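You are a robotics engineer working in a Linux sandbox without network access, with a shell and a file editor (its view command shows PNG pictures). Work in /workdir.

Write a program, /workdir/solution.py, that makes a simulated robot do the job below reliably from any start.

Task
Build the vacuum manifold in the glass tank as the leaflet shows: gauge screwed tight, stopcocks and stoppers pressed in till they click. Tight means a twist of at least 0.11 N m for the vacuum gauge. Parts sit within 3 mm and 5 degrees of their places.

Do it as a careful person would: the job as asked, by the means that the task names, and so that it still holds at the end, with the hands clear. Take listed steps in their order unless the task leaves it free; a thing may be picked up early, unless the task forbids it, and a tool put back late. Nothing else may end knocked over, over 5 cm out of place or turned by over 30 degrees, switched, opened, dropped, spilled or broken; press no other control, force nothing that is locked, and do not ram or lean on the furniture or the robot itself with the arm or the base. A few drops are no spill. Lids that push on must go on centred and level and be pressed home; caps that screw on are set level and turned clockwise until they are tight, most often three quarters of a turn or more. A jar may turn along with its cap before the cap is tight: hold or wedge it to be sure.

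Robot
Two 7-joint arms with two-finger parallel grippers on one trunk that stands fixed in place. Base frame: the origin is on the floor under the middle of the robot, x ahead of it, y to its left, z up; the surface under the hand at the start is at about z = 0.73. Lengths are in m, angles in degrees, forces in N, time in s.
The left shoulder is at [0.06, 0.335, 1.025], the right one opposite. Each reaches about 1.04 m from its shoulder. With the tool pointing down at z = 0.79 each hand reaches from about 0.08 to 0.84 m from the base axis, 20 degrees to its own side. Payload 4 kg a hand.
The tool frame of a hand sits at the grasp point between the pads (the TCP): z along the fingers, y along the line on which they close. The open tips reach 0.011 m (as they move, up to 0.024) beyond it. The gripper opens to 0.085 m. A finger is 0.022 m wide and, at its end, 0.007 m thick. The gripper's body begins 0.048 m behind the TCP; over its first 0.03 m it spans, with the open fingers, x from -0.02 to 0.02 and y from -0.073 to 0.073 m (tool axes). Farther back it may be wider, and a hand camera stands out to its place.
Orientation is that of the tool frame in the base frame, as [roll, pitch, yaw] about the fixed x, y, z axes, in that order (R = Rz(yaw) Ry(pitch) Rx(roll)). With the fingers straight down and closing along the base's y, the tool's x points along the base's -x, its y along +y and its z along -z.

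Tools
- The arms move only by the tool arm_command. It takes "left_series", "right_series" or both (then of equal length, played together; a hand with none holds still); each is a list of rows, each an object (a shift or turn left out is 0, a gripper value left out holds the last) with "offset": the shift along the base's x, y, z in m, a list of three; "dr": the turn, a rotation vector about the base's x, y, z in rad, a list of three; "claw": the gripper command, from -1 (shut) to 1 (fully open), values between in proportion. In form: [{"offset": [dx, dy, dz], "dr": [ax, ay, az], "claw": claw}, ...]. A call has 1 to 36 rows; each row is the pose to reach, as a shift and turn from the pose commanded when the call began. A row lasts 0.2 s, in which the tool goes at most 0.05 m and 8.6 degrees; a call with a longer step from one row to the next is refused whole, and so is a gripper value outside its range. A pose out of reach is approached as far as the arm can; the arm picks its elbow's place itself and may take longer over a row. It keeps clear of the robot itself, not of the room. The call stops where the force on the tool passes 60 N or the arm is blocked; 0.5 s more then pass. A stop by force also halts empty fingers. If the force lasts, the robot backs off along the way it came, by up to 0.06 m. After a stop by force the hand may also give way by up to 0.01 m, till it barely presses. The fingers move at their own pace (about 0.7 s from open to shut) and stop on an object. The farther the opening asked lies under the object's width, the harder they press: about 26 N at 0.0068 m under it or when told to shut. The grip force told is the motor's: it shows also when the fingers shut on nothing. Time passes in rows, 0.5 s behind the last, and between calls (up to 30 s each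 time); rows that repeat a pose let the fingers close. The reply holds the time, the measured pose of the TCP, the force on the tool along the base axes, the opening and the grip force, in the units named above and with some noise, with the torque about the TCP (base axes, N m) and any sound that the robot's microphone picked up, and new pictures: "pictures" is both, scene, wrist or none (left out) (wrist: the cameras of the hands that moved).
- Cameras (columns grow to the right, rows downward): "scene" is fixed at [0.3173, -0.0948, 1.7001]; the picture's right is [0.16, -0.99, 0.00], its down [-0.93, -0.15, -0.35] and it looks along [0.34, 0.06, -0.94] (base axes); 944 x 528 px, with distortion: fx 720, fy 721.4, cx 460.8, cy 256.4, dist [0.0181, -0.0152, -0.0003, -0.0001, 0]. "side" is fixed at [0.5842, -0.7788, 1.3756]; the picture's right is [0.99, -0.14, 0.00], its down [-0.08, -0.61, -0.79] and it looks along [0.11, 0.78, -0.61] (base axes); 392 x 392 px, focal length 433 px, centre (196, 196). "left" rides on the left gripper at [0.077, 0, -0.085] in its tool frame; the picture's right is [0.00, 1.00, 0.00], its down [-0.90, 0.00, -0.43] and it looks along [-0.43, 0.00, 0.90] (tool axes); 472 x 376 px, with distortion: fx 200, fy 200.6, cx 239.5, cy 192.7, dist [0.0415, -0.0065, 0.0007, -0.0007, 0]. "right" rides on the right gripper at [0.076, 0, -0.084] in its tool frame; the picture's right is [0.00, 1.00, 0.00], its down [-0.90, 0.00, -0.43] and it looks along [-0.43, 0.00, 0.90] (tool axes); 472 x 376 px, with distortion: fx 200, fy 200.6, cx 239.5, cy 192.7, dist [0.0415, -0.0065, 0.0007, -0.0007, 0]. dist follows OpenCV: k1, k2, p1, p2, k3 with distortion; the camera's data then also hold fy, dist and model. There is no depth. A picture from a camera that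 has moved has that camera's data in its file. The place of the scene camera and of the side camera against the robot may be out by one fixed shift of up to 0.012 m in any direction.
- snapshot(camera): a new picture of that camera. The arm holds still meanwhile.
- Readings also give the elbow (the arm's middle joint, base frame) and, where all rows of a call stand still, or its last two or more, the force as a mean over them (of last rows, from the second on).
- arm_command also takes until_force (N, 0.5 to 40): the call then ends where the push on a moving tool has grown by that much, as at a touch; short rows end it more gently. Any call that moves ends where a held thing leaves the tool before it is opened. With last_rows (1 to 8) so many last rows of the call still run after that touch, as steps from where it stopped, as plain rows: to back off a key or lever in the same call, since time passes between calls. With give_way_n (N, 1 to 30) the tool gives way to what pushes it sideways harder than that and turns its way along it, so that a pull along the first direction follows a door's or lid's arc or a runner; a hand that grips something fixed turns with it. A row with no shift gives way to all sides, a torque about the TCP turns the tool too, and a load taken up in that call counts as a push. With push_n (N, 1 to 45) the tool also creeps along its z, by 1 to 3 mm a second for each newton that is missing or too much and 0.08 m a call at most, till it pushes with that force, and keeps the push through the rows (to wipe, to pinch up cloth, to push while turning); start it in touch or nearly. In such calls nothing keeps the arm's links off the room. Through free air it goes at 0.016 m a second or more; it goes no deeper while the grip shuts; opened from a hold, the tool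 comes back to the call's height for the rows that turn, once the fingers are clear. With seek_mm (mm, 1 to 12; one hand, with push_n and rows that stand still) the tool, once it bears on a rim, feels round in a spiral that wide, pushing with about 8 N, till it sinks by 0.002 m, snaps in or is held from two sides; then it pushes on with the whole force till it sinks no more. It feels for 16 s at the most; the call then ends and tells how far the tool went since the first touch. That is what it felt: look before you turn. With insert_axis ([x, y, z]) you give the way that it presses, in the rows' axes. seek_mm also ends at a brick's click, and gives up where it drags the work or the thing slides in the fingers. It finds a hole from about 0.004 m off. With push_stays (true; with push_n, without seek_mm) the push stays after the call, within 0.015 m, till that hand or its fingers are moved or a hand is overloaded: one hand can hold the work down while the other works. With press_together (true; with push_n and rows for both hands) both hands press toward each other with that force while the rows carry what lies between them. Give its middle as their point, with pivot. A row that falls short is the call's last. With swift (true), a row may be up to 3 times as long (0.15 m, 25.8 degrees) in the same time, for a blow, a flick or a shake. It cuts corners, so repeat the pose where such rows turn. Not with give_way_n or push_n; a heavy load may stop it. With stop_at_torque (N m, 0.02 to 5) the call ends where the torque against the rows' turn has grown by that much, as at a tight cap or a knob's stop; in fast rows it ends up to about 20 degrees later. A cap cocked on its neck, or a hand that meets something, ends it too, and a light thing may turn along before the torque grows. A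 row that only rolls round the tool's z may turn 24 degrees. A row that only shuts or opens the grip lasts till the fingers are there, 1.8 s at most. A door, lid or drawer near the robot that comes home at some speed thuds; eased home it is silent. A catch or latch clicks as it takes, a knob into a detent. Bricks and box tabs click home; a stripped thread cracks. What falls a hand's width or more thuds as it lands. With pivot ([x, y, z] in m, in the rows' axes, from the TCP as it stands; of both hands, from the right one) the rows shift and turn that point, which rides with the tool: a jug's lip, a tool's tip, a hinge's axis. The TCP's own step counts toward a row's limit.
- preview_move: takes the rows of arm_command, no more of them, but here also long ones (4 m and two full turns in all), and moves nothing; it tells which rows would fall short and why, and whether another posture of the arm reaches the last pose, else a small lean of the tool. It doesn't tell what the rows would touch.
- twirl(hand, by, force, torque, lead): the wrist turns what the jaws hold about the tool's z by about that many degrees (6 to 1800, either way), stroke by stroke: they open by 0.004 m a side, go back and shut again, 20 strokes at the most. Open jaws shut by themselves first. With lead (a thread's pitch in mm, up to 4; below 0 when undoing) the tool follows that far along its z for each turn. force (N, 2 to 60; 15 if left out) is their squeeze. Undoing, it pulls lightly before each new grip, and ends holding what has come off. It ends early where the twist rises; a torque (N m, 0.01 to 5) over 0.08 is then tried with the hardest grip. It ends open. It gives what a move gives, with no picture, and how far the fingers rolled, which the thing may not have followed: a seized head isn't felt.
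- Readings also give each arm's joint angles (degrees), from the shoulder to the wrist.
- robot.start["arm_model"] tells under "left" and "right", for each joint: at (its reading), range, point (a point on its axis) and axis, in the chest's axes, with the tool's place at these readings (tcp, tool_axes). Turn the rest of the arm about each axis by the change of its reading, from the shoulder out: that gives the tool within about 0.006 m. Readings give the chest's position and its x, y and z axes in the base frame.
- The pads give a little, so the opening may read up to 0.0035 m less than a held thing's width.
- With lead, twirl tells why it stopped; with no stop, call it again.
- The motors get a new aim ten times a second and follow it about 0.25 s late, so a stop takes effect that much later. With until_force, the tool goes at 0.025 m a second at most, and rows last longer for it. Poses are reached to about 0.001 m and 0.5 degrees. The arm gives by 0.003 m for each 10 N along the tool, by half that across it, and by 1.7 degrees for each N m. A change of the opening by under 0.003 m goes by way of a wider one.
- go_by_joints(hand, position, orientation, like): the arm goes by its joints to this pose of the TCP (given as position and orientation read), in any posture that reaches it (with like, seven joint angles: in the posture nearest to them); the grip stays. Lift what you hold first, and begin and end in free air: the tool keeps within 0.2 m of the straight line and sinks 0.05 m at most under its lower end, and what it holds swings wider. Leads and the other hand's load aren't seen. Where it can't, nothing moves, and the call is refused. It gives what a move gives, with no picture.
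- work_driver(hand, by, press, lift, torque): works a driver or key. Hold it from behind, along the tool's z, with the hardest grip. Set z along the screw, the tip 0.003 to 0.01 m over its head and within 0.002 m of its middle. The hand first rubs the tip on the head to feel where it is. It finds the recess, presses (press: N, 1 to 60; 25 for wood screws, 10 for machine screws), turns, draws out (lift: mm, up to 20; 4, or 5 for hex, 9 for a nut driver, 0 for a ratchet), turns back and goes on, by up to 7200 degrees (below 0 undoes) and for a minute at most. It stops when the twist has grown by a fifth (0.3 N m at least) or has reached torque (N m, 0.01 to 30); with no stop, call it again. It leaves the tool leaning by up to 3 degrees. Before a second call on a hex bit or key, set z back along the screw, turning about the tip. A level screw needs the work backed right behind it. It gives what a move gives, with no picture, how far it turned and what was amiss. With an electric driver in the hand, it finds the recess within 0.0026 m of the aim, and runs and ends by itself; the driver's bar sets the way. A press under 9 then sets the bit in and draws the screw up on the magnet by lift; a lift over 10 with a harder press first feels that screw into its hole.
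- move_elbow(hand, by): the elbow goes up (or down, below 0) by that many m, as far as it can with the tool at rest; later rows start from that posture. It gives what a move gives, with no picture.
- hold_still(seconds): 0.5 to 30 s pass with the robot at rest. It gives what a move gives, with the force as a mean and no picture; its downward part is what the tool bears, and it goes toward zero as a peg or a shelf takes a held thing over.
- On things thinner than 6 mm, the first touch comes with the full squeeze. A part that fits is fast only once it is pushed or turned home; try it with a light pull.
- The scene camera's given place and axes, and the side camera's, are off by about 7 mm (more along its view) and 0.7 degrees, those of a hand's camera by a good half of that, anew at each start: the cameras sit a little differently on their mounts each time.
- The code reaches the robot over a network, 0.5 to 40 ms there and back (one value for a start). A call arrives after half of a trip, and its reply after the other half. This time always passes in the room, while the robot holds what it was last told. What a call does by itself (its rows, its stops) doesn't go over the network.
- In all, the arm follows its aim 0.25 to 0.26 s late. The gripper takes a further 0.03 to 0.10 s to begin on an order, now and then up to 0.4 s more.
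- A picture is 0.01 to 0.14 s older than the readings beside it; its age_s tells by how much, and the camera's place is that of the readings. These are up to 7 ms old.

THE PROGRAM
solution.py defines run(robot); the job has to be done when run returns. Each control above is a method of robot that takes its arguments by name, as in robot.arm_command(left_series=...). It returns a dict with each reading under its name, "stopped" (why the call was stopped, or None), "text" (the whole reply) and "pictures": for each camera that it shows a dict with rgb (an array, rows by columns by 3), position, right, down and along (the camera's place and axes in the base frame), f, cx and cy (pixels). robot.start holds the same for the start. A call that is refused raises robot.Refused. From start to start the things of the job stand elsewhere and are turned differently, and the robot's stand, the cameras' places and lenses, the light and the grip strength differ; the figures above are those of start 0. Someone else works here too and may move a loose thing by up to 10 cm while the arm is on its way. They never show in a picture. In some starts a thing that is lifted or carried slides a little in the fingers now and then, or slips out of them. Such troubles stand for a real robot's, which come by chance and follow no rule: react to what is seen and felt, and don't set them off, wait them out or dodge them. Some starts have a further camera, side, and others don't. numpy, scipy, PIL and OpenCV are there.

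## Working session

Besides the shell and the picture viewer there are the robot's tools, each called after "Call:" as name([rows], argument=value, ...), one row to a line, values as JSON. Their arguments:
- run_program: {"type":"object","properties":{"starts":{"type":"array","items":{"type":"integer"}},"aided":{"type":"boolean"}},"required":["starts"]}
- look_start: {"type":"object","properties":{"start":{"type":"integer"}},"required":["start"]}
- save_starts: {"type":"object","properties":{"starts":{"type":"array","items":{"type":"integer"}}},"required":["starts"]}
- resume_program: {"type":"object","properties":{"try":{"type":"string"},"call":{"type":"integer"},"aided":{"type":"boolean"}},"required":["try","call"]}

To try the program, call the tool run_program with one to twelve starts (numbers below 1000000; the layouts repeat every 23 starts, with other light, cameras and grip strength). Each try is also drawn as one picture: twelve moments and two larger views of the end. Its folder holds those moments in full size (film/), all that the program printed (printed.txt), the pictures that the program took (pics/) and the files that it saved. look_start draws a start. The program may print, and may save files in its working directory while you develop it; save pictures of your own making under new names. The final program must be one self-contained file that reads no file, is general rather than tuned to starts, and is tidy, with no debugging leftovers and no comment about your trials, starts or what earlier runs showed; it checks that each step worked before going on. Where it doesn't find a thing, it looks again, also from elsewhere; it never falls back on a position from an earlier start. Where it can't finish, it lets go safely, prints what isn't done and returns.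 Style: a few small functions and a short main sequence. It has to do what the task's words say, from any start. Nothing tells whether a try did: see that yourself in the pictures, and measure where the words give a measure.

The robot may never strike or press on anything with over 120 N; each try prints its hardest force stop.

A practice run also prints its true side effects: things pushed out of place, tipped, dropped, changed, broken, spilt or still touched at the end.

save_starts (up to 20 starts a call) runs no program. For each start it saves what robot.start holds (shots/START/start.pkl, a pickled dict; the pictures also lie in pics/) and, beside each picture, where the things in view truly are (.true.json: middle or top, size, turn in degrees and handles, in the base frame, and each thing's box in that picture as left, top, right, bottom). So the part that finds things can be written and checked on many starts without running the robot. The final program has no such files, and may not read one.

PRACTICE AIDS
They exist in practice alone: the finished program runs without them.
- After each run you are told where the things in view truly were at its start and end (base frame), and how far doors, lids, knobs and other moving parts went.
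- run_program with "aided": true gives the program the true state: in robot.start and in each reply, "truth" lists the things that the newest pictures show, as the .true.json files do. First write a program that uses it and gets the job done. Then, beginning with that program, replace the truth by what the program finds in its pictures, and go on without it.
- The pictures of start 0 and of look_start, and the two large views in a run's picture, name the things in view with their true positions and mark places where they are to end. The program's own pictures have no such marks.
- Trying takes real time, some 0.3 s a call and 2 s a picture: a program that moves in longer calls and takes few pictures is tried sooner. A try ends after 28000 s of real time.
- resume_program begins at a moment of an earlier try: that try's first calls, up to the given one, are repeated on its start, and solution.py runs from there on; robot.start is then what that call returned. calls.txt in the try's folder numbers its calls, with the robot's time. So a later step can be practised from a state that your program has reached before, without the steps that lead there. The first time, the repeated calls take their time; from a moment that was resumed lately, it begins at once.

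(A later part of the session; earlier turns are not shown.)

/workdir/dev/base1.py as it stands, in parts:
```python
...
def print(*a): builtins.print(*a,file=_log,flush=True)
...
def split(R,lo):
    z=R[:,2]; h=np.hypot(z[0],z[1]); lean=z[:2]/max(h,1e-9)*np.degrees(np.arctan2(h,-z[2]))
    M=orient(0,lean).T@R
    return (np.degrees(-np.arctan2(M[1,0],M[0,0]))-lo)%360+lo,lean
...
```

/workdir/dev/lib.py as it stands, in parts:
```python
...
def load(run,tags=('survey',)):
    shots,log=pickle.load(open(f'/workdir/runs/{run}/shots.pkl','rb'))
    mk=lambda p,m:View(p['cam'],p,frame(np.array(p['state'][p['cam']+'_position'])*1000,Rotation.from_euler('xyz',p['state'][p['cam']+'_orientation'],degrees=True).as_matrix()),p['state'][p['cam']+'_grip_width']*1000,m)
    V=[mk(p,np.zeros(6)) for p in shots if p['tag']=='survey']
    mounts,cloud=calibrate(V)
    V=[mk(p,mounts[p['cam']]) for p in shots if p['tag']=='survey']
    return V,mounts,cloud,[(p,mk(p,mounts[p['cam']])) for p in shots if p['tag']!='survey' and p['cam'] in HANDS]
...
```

View /workdir/pics/a.png

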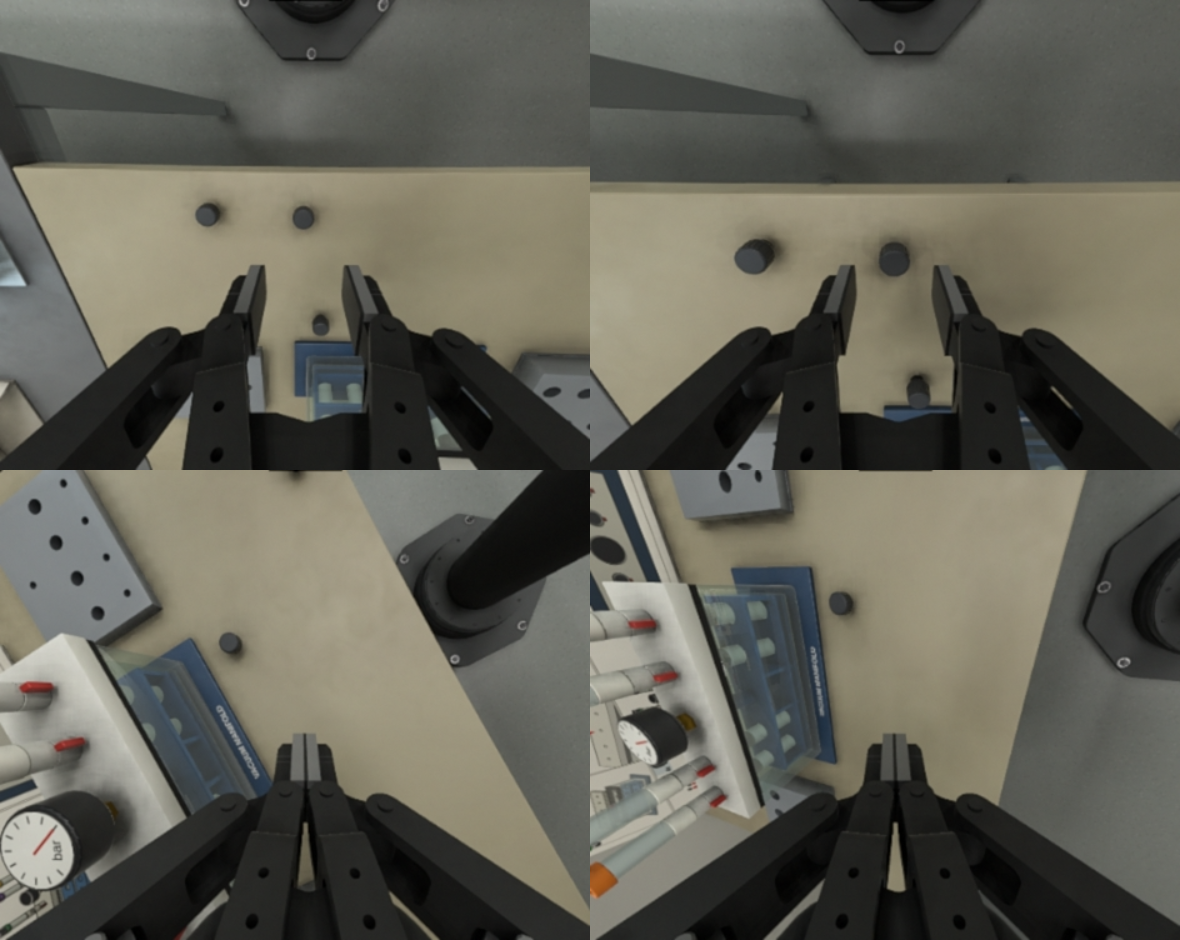

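```bash
cd /workdir/runs/051_start153; python3 - <<'E'
import json,glob,numpy as np,os
L=[l.split() for l in open('calls.txt')]
sn=[l for l in L if l[3]=='snapshot']
fs=[f for f in sorted(glob.glob('pics/*.json'),key=lambda f:int(f[5:].split('_')[0])) if not f.startswith('pics/000')]
print(len(sn),len(fs))
m={int(l[0]):f for l,f in zip(sn,fs)}
for l in L:
    n=int(l[0])
    if 850<float(l[1])<960 and n>400:
        s=''
        if n in m: d=json.load(open(m[n])); s=f"{m[n]} {np.round(np.array(d['position'])*1000)} {np.round(d['along'],2)}"
        print(*l,s)
E
```

```text
435 435
508 850.4 s arm_command 
509 851.6 s arm_command 
510 853.9 s arm_command 
511 854.0 s preview_move 
512 855.8 s arm_command 
513 855.8 s snapshot pics/562_left.json [518.  72. 966.] [ 0.14  0.01 -0.99]
514 856.1 s preview_move 
515 858.1 s arm_command 
516 858.2 s snapshot pics/565_left.json [450. -25. 944.] [ 0.34  0.45 -0.83]
517 858.4 s preview_move 
518 861.3 s arm_command 
519 861.4 s snapshot pics/568_left.json [630. 136. 954.] [-0.46 -0.23 -0.86]
520 861.5 s preview_move 
521 864.1 s arm_command 
522 864.1 s snapshot pics/571_left.json [618. 258. 873.] [-0.36 -0.84 -0.4 ]
523 867.3 s preview_move 
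524 869.9 s arm_command 
525 869.9 s snapshot pics/574_left.json [ 556.   34. 1003.] [-0.05 -0.06 -1.  ]
526 870.2 s preview_move 
527 871.8 s arm_command 
528 871.8 s snapshot pics/577_left.json [ 497.  145. 1000.] [-0.05 -0.06 -1.  ]
529 872.1 s preview_move 
530 875.2 s arm_command 
531 875.2 s snapshot pics/580_left.json [ 665.  374. 1001.] [-0.21 -0.07 -0.98]
532 875.5 s preview_move 
533 880.0 s arm_command 
534 880.1 s snapshot pics/583_left.json [ 565. -208. 1003.] [-0.05  0.05 -1.  ]
535 880.4 s preview_move 
536 882.5 s arm_command 
537 882.5 s snapshot pics/586_left.json [ 681. -182.  999.] [-0.27 -0.09 -0.96]
538 882.9 s preview_move 
539 885.4 s arm_command 
540 885.5 s snapshot pics/589_left.json [ 424. -190.  991.] [ 0.31  0.14 -0.94]
541 885.8 s preview_move 
542 892.4 s arm_command 
543 892.4 s snapshot pics/592_left.json [614. 492. 954.] [ 0.35 -0.65 -0.68]
544 892.7 s preview_move 
545 895.4 s arm_command 
546 895.4 s snapshot pics/596_left.json [378. 466. 951.] [ 0.35 -0.64 -0.68]
547 895.8 s preview_move 
548 900.9 s arm_command 
549 901.0 s snapshot pics/599_left.json [ 786.  339. 1001.] [-0.21 -0.05 -0.98]
550 901.3 s preview_move 
551 905.0 s arm_command 
552 905.0 s snapshot pics/602_left.json [322. -46. 957.] [ 0.68  0.18 -0.71]
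553 905.4 s preview_move 
554 910.1 s arm_command 
555 910.2 s snapshot pics/605_left.json [795. 168. 983.] [-0.42 -0.26 -0.87]
556 910.5 s preview_move 
557 914.3 s arm_command 
558 918.4 s arm_command 
559 918.5 s snapshot pics/609_right.json [ 813. -267.  998.] [-0.2  -0.07 -0.98]
560 918.8 s preview_move 
561 921.2 s arm_command 
562 921.2 s snapshot pics/612_right.json [ 846. -148.  962.] [ 0.21 -0.48 -0.85]
563 921.6 s preview_move 
564 926.1 s arm_command 
565 929.1 s arm_command 
566 929.1 s snapshot pics/616_left.json [389. 617. 944.] [ 0.29 -0.88 -0.37]
567 929.5 s preview_move 
568 932.6 s arm_command 
569 932.6 s snapshot pics/619_left.json [641. 313. 885.] [ 0.1  -0.93 -0.36]
570 939.8 s preview_move 
571 944.4 s arm_command 
572 948.9 s arm_command 
573 949.0 s snapshot pics/624_left.json [485.  67. 910.] [ 0.7  -0.15 -0.7 ]
574 949.3 s preview_move 
575 950.8 s arm_command 
576 950.9 s snapshot pics/627_left.json [419. 136. 909.] [ 0.73  0.07 -0.68]
577 951.2 s preview_move 
578 953.6 s arm_command 
579 953.6 s snapshot pics/630_left.json [ 440. -108.  910.] [ 0.62 -0.35 -0.7 ]
580 954.0 s preview_move 
581 958.1 s arm_command 
```

```bash
cd /workdir/runs/051_start153; sed -n 496,514p calls.txt; python3 - <<'E'
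import json,glob,numpy as np,os,cv2
L=[l.split() for l in open('calls.txt')]
sn=[l for l in L if l[3]=='snapshot']
fs=[f for f in sorted(glob.glob('pics/*.json'),key=lambda f:int(f[5:].split('_')[0])) if not f.startswith('pics/000')]
m={int(l[0]):f for l,f in zip(sn,fs)}
print([(k,v) for k,v in m.items() if 490<k<514])
ims=[cv2.imread(f'pics/{n}_left.png') for n in (568,571,574,577,580,583,586,589,602)]
cv2.imwrite('/workdir/pics/a.png',np.vstack([np.hstack(ims[i:i+3]) for i in (0,3,6)]))
E
```

```text
496 833.1 s arm_command
497 834.0 s arm_command
498 835.5 s arm_command
499 835.6 s snapshot
500 838.3 s preview_move
501 841.8 s arm_command
502 841.9 s snapshot
503 845.7 s arm_command
504 845.7 s snapshot
505 847.0 s arm_command
506 848.3 s arm_command
507 849.3 s arm_command
508 850.4 s arm_command
509 851.6 s arm_command
510 853.9 s arm_command
511 854.0 s preview_move
512 855.8 s arm_command
513 855.8 s snapshot
514 856.1 s preview_move
[(491, 'pics/539_left.json'), (499, 'pics/547_left.json'), (502, 'pics/550_left.json'), (504, 'pics/552_left.json'), (513, 'pics/562_left.json')]
```

View /workdir/pics/a.png

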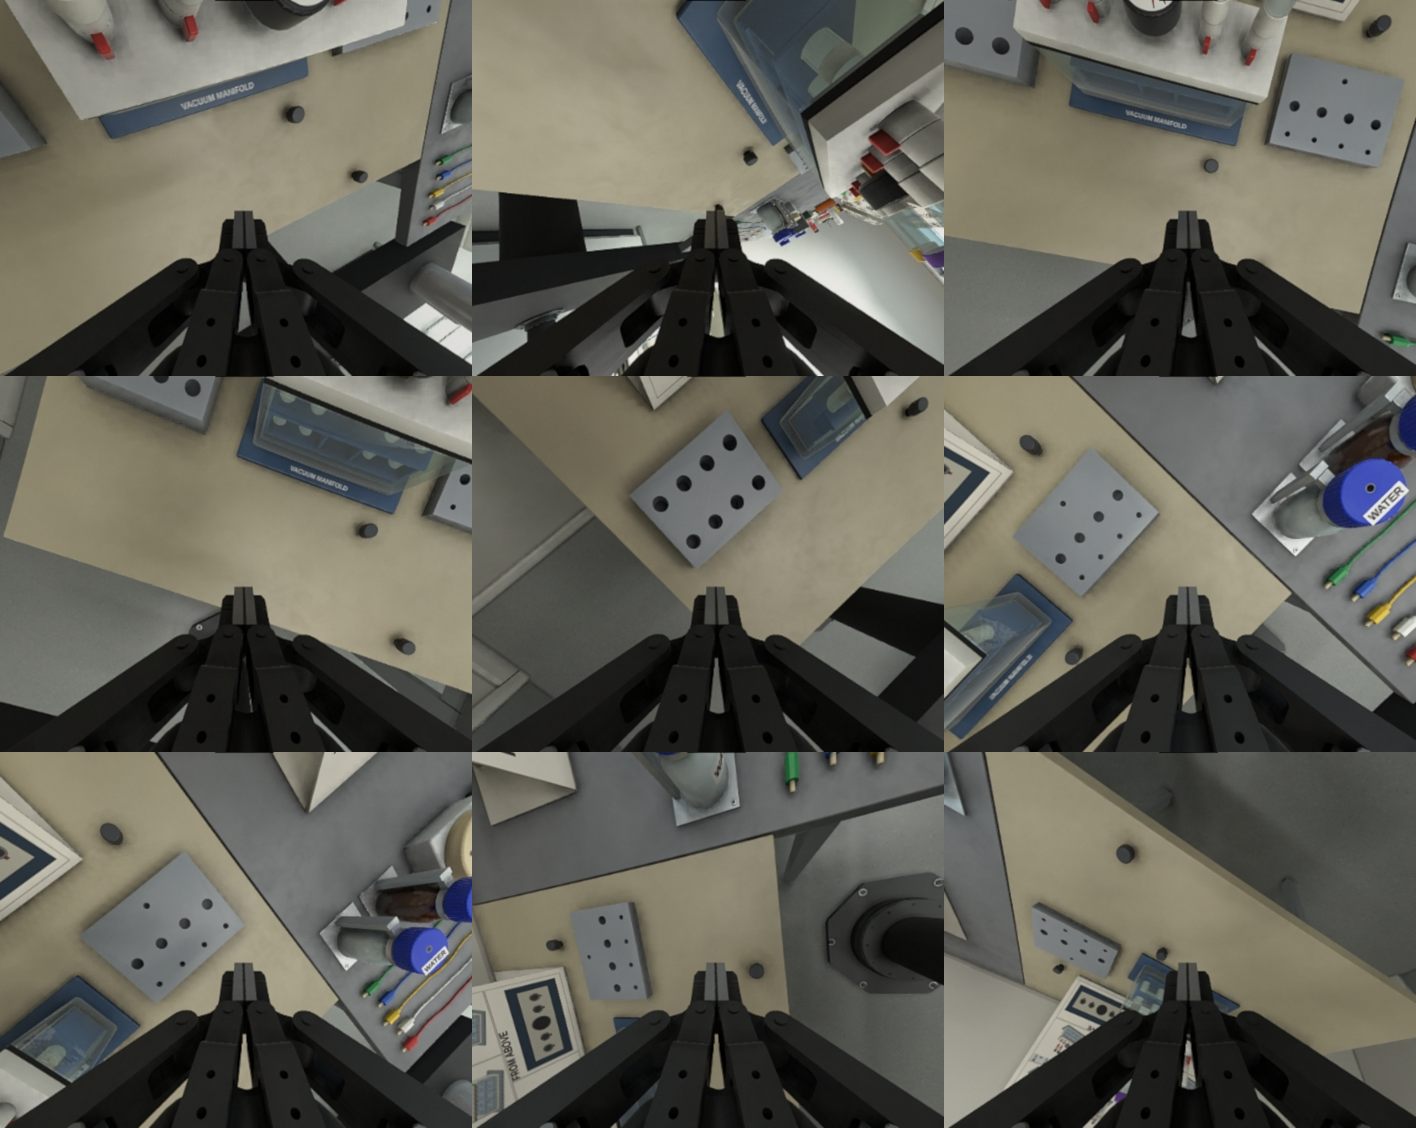

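```bash
cd /workdir/runs/051_start157; python3 - <<'E'
import json,glob,numpy as np,os,cv2
L=[l.split() for l in open('calls.txt')]
sn=[l for l in L if l[3]=='snapshot']
fs=[f for f in sorted(glob.glob('pics/*.json'),key=lambda f:int(f[5:].split('_')[0])) if not f.startswith('pics/000')]
print(len(sn),len(fs))
for l,f in zip(sn,fs):
    d=json.load(open(f)); p=np.array(d['position'])*1000; a=np.array(d['along']); 
    if 100<float(l[1])<1000: print(l[0],l[1],f[5:-5],np.int_(p),np.int_(p+a*(760-p[2])/a[2])[:2], end=' | ')
E
```

```text
144 144
59 120.7 073_left [676  42 896] [765 162] | 62 123.6 076_left [719 148 954] [723 165] | 65 127.3 080_left [774 220 918] [709  89] | 68 129.0 083_left [740 213 917] [672  83] | 71 130.7 086_left [734 267 886] [652  -1] | 74 137.2 090_left [599  -4 858] [785 196] | 77 141.5 093_left [749 101 937] [668 128] | 81 167.2 098_right [791 -32 944] [734 -20] | 83 170.2 100_right [793 -32 896] [751 -22] | 90 179.7 108_right [ 671 -198  974] [ 637 -142] | 92 183.5 111_right [ 672 -198  908] [ 648 -157] | 99 193.5 119_right [ 671 -198  918] [ 646 -155] | 103 216.2 124_left [778 157 946] [713 100] | 105 220.0 126_left [777 158 882] [734 122] | 112 231.5 134_left [413  79 958] [444 167] | 114 235.7 136_left [413  80 880] [434 134] | 122 244.6 145_left [374  78 905] [492 183] | 125 246.7 148_left [360  26 872] [506 265] | 128 253.8 152_left [448 309 871] [489  34] | 132 261.6 156_right [521   8 865] [419 265] | 135 265.3 159_right [559  64 924] [381 148] | 139 280.8 164_left [801  99 946] [724 144] | 141 285.0 166_left [803 101 867] [759 125] | 149 295.8 175_left [493 158 948] [448  80] | 151 300.1 177_left [495 158 872] [468 111] | 159 309.7 186_left [507 110 933] [430  81] | 162 314.4 189_left [434  63 934] [488 126] | 165 316.1 192_left [381  31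 902] [505 125] | 168 321.0 195_left [513 157 932] [507 239] | 177 332.8 205_left [ 577   85 1030] [706  86] | 187 356.2 216_left [576  26 960] [672  26] | 190 362.2 219_left [652 120 946] [652 208] | 198 371.4 228_left [ 654   22 1012] [654 142] | 200 373.3 230_left [654  22 992] [654 132] | 210 387.7 241_left [651 144 937] [651 260] | 212 389.2 243_left [653 142 921] [653 249] | 218 400.3 249_left [ 655   44 1000] [ 653 -113] | 220 402.6 251_left [653  45 980] [ 653 -102] | 230 420.6 262_left [651 229 935] [651 312] | 236 429.3 269_left [ 730   65 1013] [610  65] | 238 431.2 271_left [731  66 993] [620  65] | 249 447.6 282_left [654 193 945] [652 281] | 255 456.4 289_left [ 574  -11 1012] [694 -11] | 257 458.6 291_left [578 -14 993] [688 -14] | 271 485.5 306_right [633 -11 945] [544 -12] | 273 489.1 308_right [633  -9 889] [572  -9] | 279 498.1 314_right [ 639 -256  968] [ 640 -156] | 281 501.9 316_right [ 641 -257  904] [ 641 -186] | 290 513.2 326_right [ 639 -257  912] [ 639 -182] | 294 521.0 330_left [550 -43 944] [544  44] | 296 525.6 332_left [552 -42 857] [549   4] | 302 532.7 339_left [603 -21 962] [603  74] | 316 558.5 353_left [654 -49 979] [652  52] | 321 566.0 359_right [ 517 -270  930] [ 515 -189] | 323 570.0 361_right [ 516 -272  860] [ 515 -223] | 331 583.0 369_right [554 104 973] [553   1] | 339 602.0 378_right [651 102 977] [650  -1] | 342 604.8 381_right [ 640 -115  964] [ 640 -180] | 344 608.2 383_right [ 640 -118  907] [ 640 -164] | 351 617.8 390_right [ 708   58 1015] [637  16] | 363 634.4 403_right [ 708   57 1021] [635  16] | 366 643.9 406_left [ 644  102 1001] [659 -12] | 411 749.9 454_left [ 564 -196  960] [ 582 -101] | 413 754.0 456_left [ 564 -195  886] [ 575 -137] | 419 762.6 462_left [ 577  100 1012] [698  99] | 426 773.1 469_left [ 577  100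 1006] [695  99] | 429 780.0 473_left [524  25 963] [427  36] | 431 784.1 475_left [523  26 885] [463  32] | 437 792.9 481_left [ 654  143 1022] [654  19] | 444 803.0 488_left [ 654  144 1014] [654  20] | 449 811.7 493_right [703 -78 949] [ 614 -168] | 451 815.5 495_right [709 -86 882] [ 647 -138] | 460 827.7 505_right [ 678 -101 1010] [634  59] | 468 839.1 513_right [ 678 -101 1004] [635  54] | 471 841.2 516_right [ 603   -9 1022] [641  35] | 474 842.9 519_right [ 592  -85 1003] [660  95] | 478 851.3 523_right [541  -7 992] [794  -3] | 483 861.9 529_left [545 249 873] [326  -6] | 485 865.9 531_left [545 249 798] [470 159] | 491 874.8 537_left [ 616 -179 1009] [ 703 -180] | 493 879.1 539_left [ 617 -178  926] [ 677 -183] | 506 896.4 552_left [ 614 -178  934] [ 676 -183] | 511 909.5 558_right [ 705 -219  964] [ 621 -170] | 513 913.5 560_right [ 708 -216  891] [ 652 -187] | 520 925.3 567_right [ 600    8 1023] [687 -80] | 529 939.2 576_right [ 600    9 1012] [683 -76] | 532 941.9 579_right [658  29 995] [652 -82] | 541 953.9 588_right [ 653   30 1012] [654 -89] | 545 962.0 593_left [846 259 961] [845 261] | 554 973.3 602_left [ 655   71 1085] [654  72] | 572 996.1 620_left [ 655   71 1090] [654  74] | 575 999.9 623_left [839 329 945] [780 328] | 
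```

```bash
cd /workdir/runs/051_start157; python3 - <<'E'
import cv2,numpy as np
names='529_left 531_left 537_left 539_left 552_left 558_right 560_right 567_right 576_right 579_right 588_right 513_right'.split()
ims=[cv2.imread(f'pics/{n}.png') for n in names]
for im,n in zip(ims,names): cv2.putText(im,n,(5,15),0,0.5,(0,0,255),1)
cv2.imwrite('/workdir/pics/a.png',np.vstack([np.hstack(ims[i:i+3]) for i in (0,3,6,9)]))
E
```

```text
(no output)
```

View /workdir/pics/a.png

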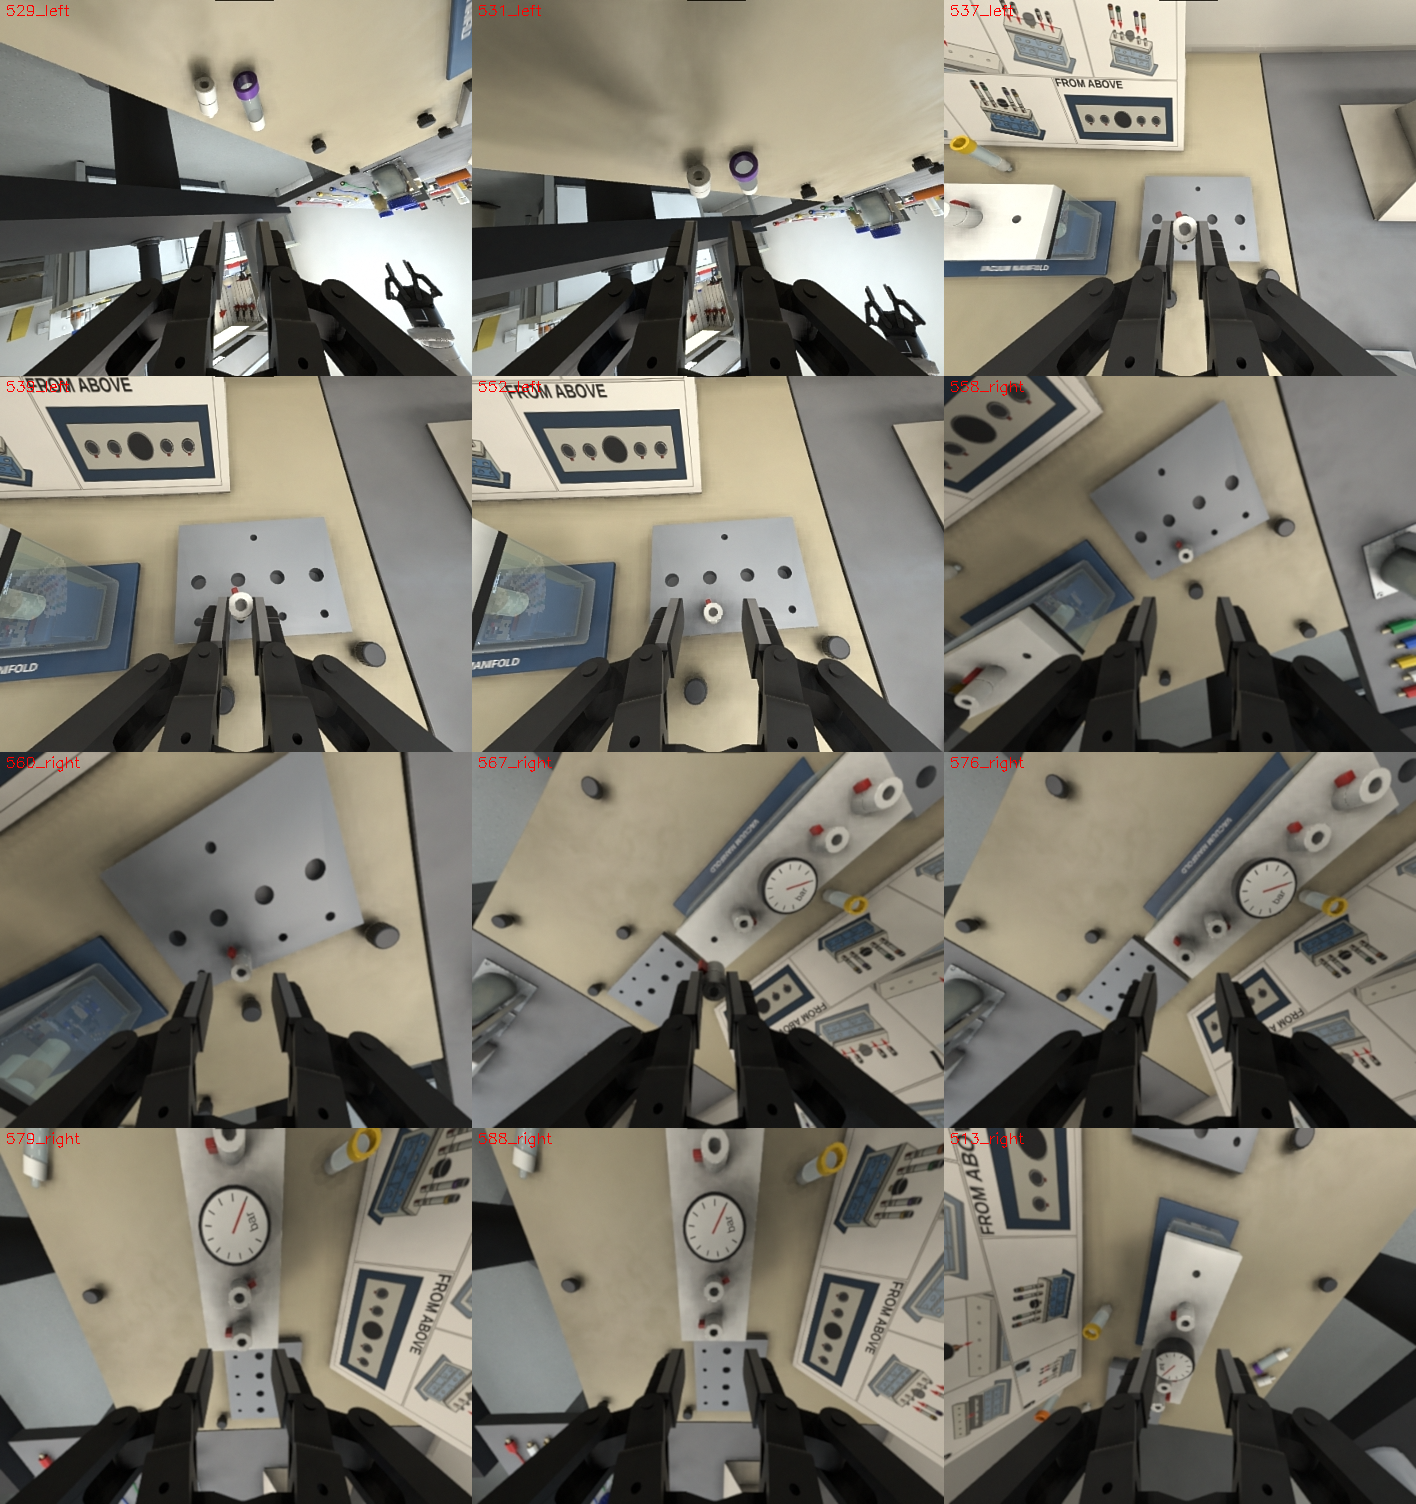

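```bash
cd /workdir/runs/051_start157; python3 - <<'E'
import cv2,numpy as np
names='493_right 495_right 505_right 513_right 516_right 519_right 523_right 098_right 100_right 108_right 111_right 119_right'.split()
ims=[cv2.imread(f'pics/{n}.png') for n in names]
for im,n in zip(ims,names): cv2.putText(im,n,(5,15),0,0.5,(0,0,255),1)
cv2.imwrite('/workdir/pics/a.png',np.vstack([np.hstack(ims[i:i+3]) for i in (0,3,6,9)]))
E
```

```text
(no output)
```

View /workdir/pics/a.png

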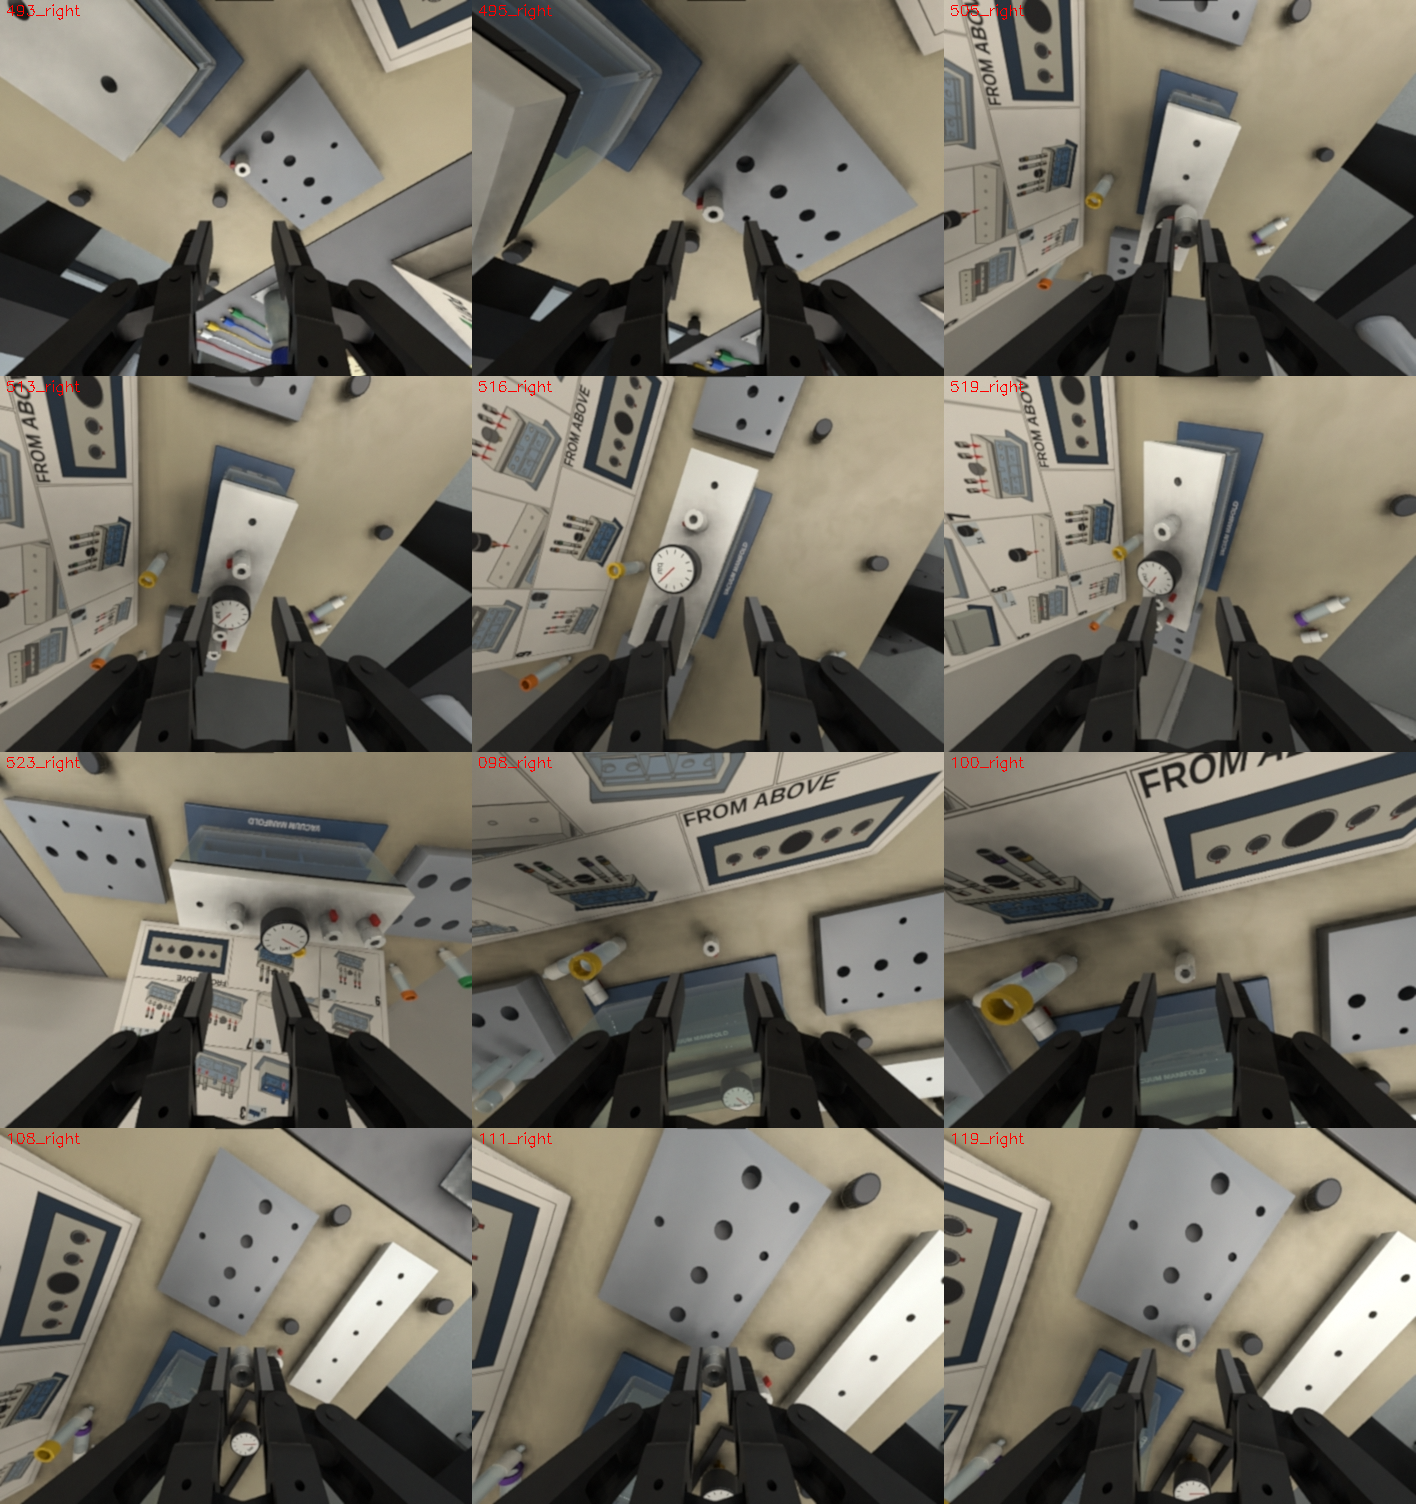

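```bash
cd /workdir/dev; cat > yaws.py <<'E'
import pickle,glob,sys,numpy as np
for run in sorted(r for b in sys.argv[1:] for r in glob.glob(f'/workdir/runs/{b}_*')):
    try: f=open(run+'/shots.seq','rb')
    except: continue
    hist={}; tank=None
    while True:
        try: p=pickle.load(f)
        except EOFError: break
        for t in p['state'].get('truth') or []:
            if t['name']=='manifold tank': tank=t
        for t in p['state'].get('truth') or []:
            if t['name']=='stopcock' and abs(t['centre'][2]-0.852)<0.002 and tank:
                d=np.array(t['centre'])-tank['centre']; a=np.radians(tank['yaw']); x=d[0]*np.cos(a)+d[1]*np.sin(a)
                k=min((-73,-40,40,73),key=lambda q:abs(q-x*1000))
                if abs(k-x*1000)<4:
                    e=round((t['yaw']-tank['yaw']+180)%360-180,1); h=hist.setdefault(k,[])
                    if not h or abs(h[-1][1]-e)>0.6: h.append((p['call'],e))
    print(run[-12:],' | '.join(' '.join(f'{e:g}' for c,e in hist[k]) for k in sorted(hist)))
E
python3 yaws.py 047 048 050; cat ../src/b_model.py | sed -n 1,284p
```

```text
/047_start56 0 | -1
/047_start57 -1 | 0
/047_start58 -1 | 0
/047_start60 -1 | -1 0
/047_start64 0 -1 | -24 1
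/047_start72 2 | 0
/047_start74 0 | -3 1
/047_start78 -1 1 | 1 -1 -2
/047_start89 -4 0 -1 0 | 0
/047_start90 -1 | -3 -1
048_start116 1 | -2
048_start117 1 0 | 3 0
048_start119 0 | 5 3 4
048_start121 -1 0 | 1 0 1
048_start123 -1 | 2
048_start128 -1 | -1
048_start130 1 2 | 0 1
048_start131 -1 0 | 0 1 -2
048_start132 -3 0 -3 | 1 0
048_start137 -1 0 -1 | -1 0 -1
050_start138 -1 | -1 0 -1
050_start139 2 3 2 | 2 0
050_start140 -2 | -1
050_start141 -2 | -3 -4
050_start142 0 1 | 3
050_start143 1 | 1 0 1
050_start144 -1 -2 -1 | -26 2
050_start145 1 -2 -1 | -4 -2
050_start146 -1 | -1 0 -1
050_start147 -1 -2 | -1 -2

# ---------------------------------------------------------------- shapes of the parts

Solid = namedtuple('Solid', 'round middle half colour')
UNSEEN = ('glass', 'bevel')
CLEAR = (*UNSEEN, 'tube')
DIRECTIONS = unit(heading(np.arange(300) * 137.5) + Z * np.tan(np.arcsin(np.linspace(-0.997, 0.997, 300)))[:, None])


def rod(width, low, high, colour):
    return Solid(True, Z * (low + high) / 2, np.array([width, width, high - low]) / 2, colour)


def block(length, width, low, high, colour, x=0, y=0):
    return Solid(False, np.array([x, y, (low + high) / 2]), np.array([length, width, high - low]) / 2, colour)


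def walls(length, width, thick, low, high, colour):
    return [part for s in (-1, 1) for part in (
        block(length, thick, low, high, colour, y=s * (width - thick) / 2),
        block(thick, width, low, high, colour, x=s * (length - thick) / 2))]


def distance_to(solid, points):
    out = np.abs(points - solid.middle)
    if solid.round:
        out = np.stack([norm(out[..., :2]), out[..., 2]], -1) - solid.half[1:]
    else:
        out = out - solid.half
    return norm(np.maximum(out, 0)) + np.minimum(out.max(-1), 0)


def ray_hit(solid, origin, rays):
    """How far along each ray it enters the solid; infinite for a miss."""
    o, d = origin - solid.middle, np.where(np.abs(rays) < 1e-9, 1e-9, rays)
    enter, leave = (-np.sign(d) * solid.half - o) / d, (np.sign(d) * solid.half - o) / d
    enter, leave = enter.max(-1), leave.min(-1)
    if solid.round:
        a, b = np.sum(d[:, :2] ** 2, -1), d[:, :2] @ o[:2]
        root = np.sqrt(np.maximum(b * b - a * (o[:2] @ o[:2] - solid.half[0] ** 2), 0))
        enter, leave = np.maximum(enter, (-b - root) / a), np.minimum(leave, (-b + root) / a)
    return np.where((enter < leave) & (enter > 0), enter, np.inf)


def ring(radius, step):
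    return heading(np.linspace(0, 360, max(8, int(6.3 * radius / step)), endpoint=False))


def edges_of(solid, step):
    """Rows of a point on an edge and the outward normals of the two faces that meet there."""
    if solid.round:
        return [(solid.middle + out * solid.half + Z * s * solid.half, out, Z * s)
                for s in (-1, 1) for out in ring(solid.half[0], step)]
    rows = []
    for (a, b, along), s, t in itertools.product(((X, Y, Z), (Y, Z, X), (Z, X, Y)), (-1, 1), (-1, 1)):
        for u in spread(-1, 1, step / (solid.half @ along))[1:-1]:
            rows.append((solid.middle + (s * a + t * b + u * along) * solid.half, s * a, t * b))
    return rows


def skin_of(solid, step):
    """Rows of a point on the surface and the outward normal there."""
    if solid.round:
        sides = [(solid.middle + (out + Z * u) * solid.half, out) for out in ring(solid.half[0], step)
                 for u in spread(-1, 1, step / solid.half[2])]
        return sides + [(solid.middle + (out * r + Z * s) * solid.half, Z * s) for s in (-1, 1)
                        for r in spread(0, 1, step / solid.half[0])[1:] for out in ring(r * solid.half[0], step)]
    cells = lattice(*[spread(-1, 1, step / half) for half in solid.half])
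    return [(solid.middle + cell * solid.half, out) for out in np.r_[np.eye(3), -np.eye(3)]
            for cell in cells[cells @ out > 0.999]]


class Shape:
    """Solids stacked along z from the foot, and holes (x, y, z, width) that show as circles."""

    def __init__(self, solids, holes=()):
        self.solids, self.holes = solids, np.reshape(holes, (-1, 4))
        self.opaque = [s for s in solids if s.colour not in CLEAR]
        self.height = max(s.middle[2] + s.half[2] for s in solids)
        self.middle = Z * self.height / 2
        self.radius = max(norm(np.abs(s.middle - self.middle) + s.half * [1, not s.round, 1]) for s in solids)
        self.small = self.radius < 50
        drawn = [s for s in solids if s.colour not in UNSEEN]
        point, a, b = np.moveaxis([row for s in drawn for row in edges_of(s, 2 if self.small else 5)], 1, 0)
        real = self.outside(point + (a - b) * 0.2, drawn) & self.outside(point + (b - a) * 0.2, drawn)
        rims = [(hole[:3] + out * hole[3] / 2, np.cross(Z, out)) for hole in self.holes for out in ring(hole[3] / 2, 3)]
        self.edges = np.concatenate([np.stack([point, np.cross(a, b)], 1)[real], np.reshape(rims, (-1, 2, 3))])
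        rows = [(s.colour, *row) for s in solids for row in skin_of(s, 2.5 if self.small else 4)]
        colours, point, out = map(np.array, zip(*rows))
        bare = self.outside(point + out * 0.2, solids)
        self.skin, self.normals, self.colours = point[bare], out[bare], colours[bare]
        telling = ~np.isin(self.colours, UNSEEN)
        for hole in self.holes:
            telling &= (norm(self.skin[:, :2] - hole[:2]) > hole[3] / 2 + 0.5) | (self.skin[:, 2] < hole[2] - 0.1)
        some = np.random.default_rng(0).permutation(np.flatnonzero(telling))[:300]
        self.patches, self.patch_normals, self.patch_colours = self.skin[some], self.normals[some], self.colours[some]

    @staticmethod
    def outside(points, solids):
        return np.all([distance_to(s, points) > 0 for s in solids], 0)

    def facing(self):
        """For each of DIRECTIONS, how much of each patch shows from there."""
        itself = [Thing('', frame(), self)]
        return np.array([np.maximum(self.patch_normals @ way, 0) * ~hidden(way * 400, self.patches, itself)
                         for way in DIRECTIONS])

    def outline(self, eye):
        """Points and directions of the edges, with the flanks of round solids as seen from the eye."""
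        side = unit(np.cross(Z, eye))
        flanks = [(s.middle + (side * sign + Z * u) * s.half, Z) for s in self.solids if s.round
                  for sign in (-1, 1) for u in spread(-1, 1, 2 / s.half[2])[1:-1]]
        return np.moveaxis(np.concatenate([self.edges, np.reshape(flanks, (-1, 2, 3))]), 1, 0)


def cartridge(colour):
    return Shape([rod(5.6, 0, 11.2, 'tube'), rod(14, 10, 11.2, 'bevel'), rod(16, 11.2, 27.5, 'milky'),
                  rod(16, 27.5, 61.5, 'tube'), rod(19.2, 61.5, 69.8, colour)], [(0, 0, 69.8, 12.4)])


PORTS = (-73, -40, 40, 73)
STAND_ROW = (-54, -18, 18, 54)
STANDS = {'tube stand': 3.5, 'parts stand': 6.7}
CARTRIDGES = ('orange', 'green', 'purple', 'yellow')
SHAPES = {
    'tank': Shape([block(220, 96, 0, 4, 'navy'), *walls(190, 60, 7, 4, 96, 'glass')]),
    'rack': Shape([block(173, 42.4, 0, 46, 'blue'), rod(14, 46, 79.5, 'blue')], [(x, 0, 46, 16.7) for x in PORTS]),
    'gasket': Shape([*walls(190, 60, 10.5, 6, 11, 'dark'), *walls(175, 45, 3, 0, 6, 'dark')]),
    'cover': Shape([block(190, 60, 5, 18, 'white'), block(167, 37, 0, 5, 'white')],
                   [(x, 0, 18, 6) for x in (0, *PORTS)]),
    'tube stand': Shape([block(148.5, 112, 0, 27, 'grey')], [(x, y, 27, 17) for y in (-28, 28) for x in STAND_ROW]),
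    'parts stand': Shape([block(148.5, 111, 0, 15, 'grey')],
                         [(x, y, 15, d) for y, d in ((-4.2, 12.6), (-39.2, 6)) for x in STAND_ROW] + [(0, 38, 15, 6)]),
    'tube': Shape([rod(12, 0, 4.5, 'bevel'), rod(16, 4.5, 75, 'tube')]),
    'gauge': Shape([rod(5.6, 0, 8, 'brass'), rod(13.2, 8, 20, 'brass'), rod(32, 20, 23.3, 'dark'),
                    rod(37.7, 23.3, 39.6, 'dark'), rod(33.8, 39.6, 40, 'white')]),
    'stopcock': Shape([rod(5.6, 0, 9, 'milky'), rod(14.5, 9, 33, 'milky'), block(3.5, 7, 11.8, 22.2, 'red', y=-9.2)],
                      [(0, 0, 33, 6.6)]),
    'stopper': Shape([rod(10.4, 0, 1.3, 'bevel'), rod(11, 1.3, 8.2, 'dark'), rod(16, 7, 8.2, 'bevel'),
                      rod(17.7, 8.2, 18.6, 'dark')]),
    **{colour: cartridge(colour) for colour in CARTRIDGES},
}


class Hull:
    """A shape that is only ever in the way: its solids and points on them."""
    small, holes = False, ()

    def __init__(self, solids, steps):
        self.solids = self.opaque = solids
        skin = np.array([point for s, step in zip(solids, steps) for point, _ in skin_of(s, step)])
        self.skin = np.unique(skin[np.min([distance_to(s, skin) for s in solids], 0) > -0.1].round(1), axis=0)
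        self.middle = (self.skin.min(0) + self.skin.max(0)) / 2
        self.radius = norm(self.skin - self.middle).max()


def fingertip(opening):
    """How far the tips reach beyond the tool's origin."""
    return np.sqrt(57.5 ** 2 - (opening / 2 - 5.7) ** 2) - 33


@functools.cache
def hand_shape(opening):
    tip = fingertip(opening)
    fingers = [block(width, thick, tip - 38, tip - back, 'hand', y=side * (opening + thick) / 2)
               for width, thick, back in ((22, 7.5, 0), (16, 13, 7), (28, 22, 30)) for side in (-1, 1)]
    body = [block(40, opening + 66, tip - 60, tip - 36, 'hand'),
            block(40, max(132, opening + 62), -101, tip - 55, 'hand'),
            block(24, 40, -120, -79, 'hand', x=-47), block(39, 30, -115, -80, 'hand', x=81.5),
            block(88, 92, -166, -141, 'hand', x=44), rod(76, -141, -95, 'hand'), rod(94, -360, -141, 'hand')]
    return Hull(fingers + body, [4] * 6 + [8] + [10] * 3 + [14, 14, 20])


class Thing:
    score, exact, inspected, seat = 1, True, False, None

    def __init__(self, kind, pose, shape=None):
        self.kind, self.pose, self.shape = kind, pose, shape or SHAPES[kind]

    @property
    def base(self):
        """The thing that this one has been fitted to."""
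        return self.seat and self.seat.footing

    @property
    def skin(self):
        return apply(self.pose, self.shape.skin)

    @property
    def middle(self):
        return apply(self.pose, self.shape.middle)

    def hits(self, eye, rays, solids):
        """For each of these solids, how far from the eye each ray enters it."""
        eye, rays = local(self.pose, eye), rays @ self.pose[:3, :3]
        return np.reshape([ray_hit(s, eye, rays) for s in solids], (len(solids), len(rays)))


def hidden(eye, points, things):
    """Which of the points the things hide from the eye."""
    rays, far = unit(points - eye), norm(points - eye)
    result = np.zeros(len(points), bool)
    for thing in things:
        near = norm(np.cross(rays, thing.middle - eye)) < thing.shape.radius
        if near.any():
            result[near] |= (thing.hits(eye, rays[near], thing.shape.opaque) < far[near] - 0.7).any(0)
    return result


MARKS = {'gauge': [('white', Z * 40, 32), ('dark', Z * 30, 36), ('brass', Z * 11, 12)],
         'stopcock': [('milky', Z * 21, 14), ('red', [0, -10, 17], 7)],
         'stopper': [('dark', Z * 12, 18)], 'tube': [('tube', Z * 37, 18)],
         **{colour: [(colour, Z * 66, 16)] for colour in CARTRIDGES}}
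ROLLS = {'rack': (0, 90, -90), 'gasket': (0, 180), 'cover': (0, 180)}
TABLE = 730


def spins(kind, step=15):
    """The turns about its own axis at which a part looks different."""
    return frame(axes=turn(np.outer(range(0, 360 if kind == 'stopcock' else 1, step), Z)))


def set_down(kind, axes):
    return frame(Z * -(SHAPES[kind].skin @ axes[2]).min(), axes)


@functools.cache
def resting_poses(kind):
    """The ways in which a small part can rest on a level surface at z = 0."""
    poses = [set_down(kind, turn(X * lean) @ spin[:3, :3]) for lean in (0, 180) for spin in spins(kind)]
    rolls = (0, 70, 125, 180, 235, 290) if kind == 'stopcock' else (0,)
    for lean, roll, angle in itertools.product((65, 90) if kind == 'gauge' else (90,), rolls, range(0, 360, 15)):
        poses.append(set_down(kind, turn(Z * angle) @ turn(X * lean) @ turn(Z * roll)))
    return poses


def homes(stand, kind, play=10):
    """The poses, in the stand's frame, in which such a part can stand in its holes with at most this play."""
    skin, poses = SHAPES[kind].skin, []
    for x, y, top, width in stand.shape.holes if stand.kind in STANDS else ():
        out = norm(skin[:, :2]) * 2
        stem = skin[out > width, 2].min(initial=top)
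        if stem > 3 and width - out[skin[:, 2] < stem].max() < play:
            poses.append(frame((x, y, max(top - stem, STANDS[stand.kind]))))
    return poses


def family(kind):
    return 'cartridge' if kind in CARTRIDGES else kind


def support(point, things):
    """The height of the surface under a point."""
    falls = [t.hits(point + Z * 5, -Z[None], t.shape.opaque).min(initial=np.inf) for t in things
             if not t.shape.small and t.kind != 'leaflet']
    return max(TABLE, point[2] + 5 - min(falls, default=np.inf))


def overlap(a, b):
    """Whether a takes up room that b has, leaving aside b's holes."""
    if norm(a.middle - b.middle) > a.shape.radius + b.shape.radius:
        return False
    points = local(b.pose, apply(a.pose, a.shape.skin - a.shape.normals * 2))
    inside = np.min([distance_to(s, points) for s in b.shape.solids], 0) < 0
    for hole in b.shape.holes[:0 if b.shape.small else None]:
        inside &= norm(points[:, :2] - hole[:2]) > hole[3] / 2 + 1
    return inside.mean() > 0.06


def motions(shifts=(), turns=()):
    """Rows of a shift and a turn: the ways in which a fit may move a thing, each as long as is usual for it."""
    return np.array([[*shift, 0, 0, 0] for shift in shifts] + [[0, 0, 0, *turning] for turning in turns], float)


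def slack_of(thing, tipping=True):
    """The motions of a thing that rests where it is; a small one that lies may be allowed to tip."""
    axis = thing.pose[:3, 2]
    spin = axis * 15 * (thing.kind == 'stopcock' or not thing.shape.small)
    if not thing.shape.small and tilt(thing.pose) > 0.01:
        return motions([X * 10, Y * 10, Z * 4], [X * 5, Y * 5, Z * 15])
    if abs(axis[2]) > 0.99:
        return motions([X * 10, Y * 10], [spin])
    return motions([X * 10, Y * 10, Z * tipping], [Z * 20, np.cross(Z, axis) * 8 * tipping, spin])
```

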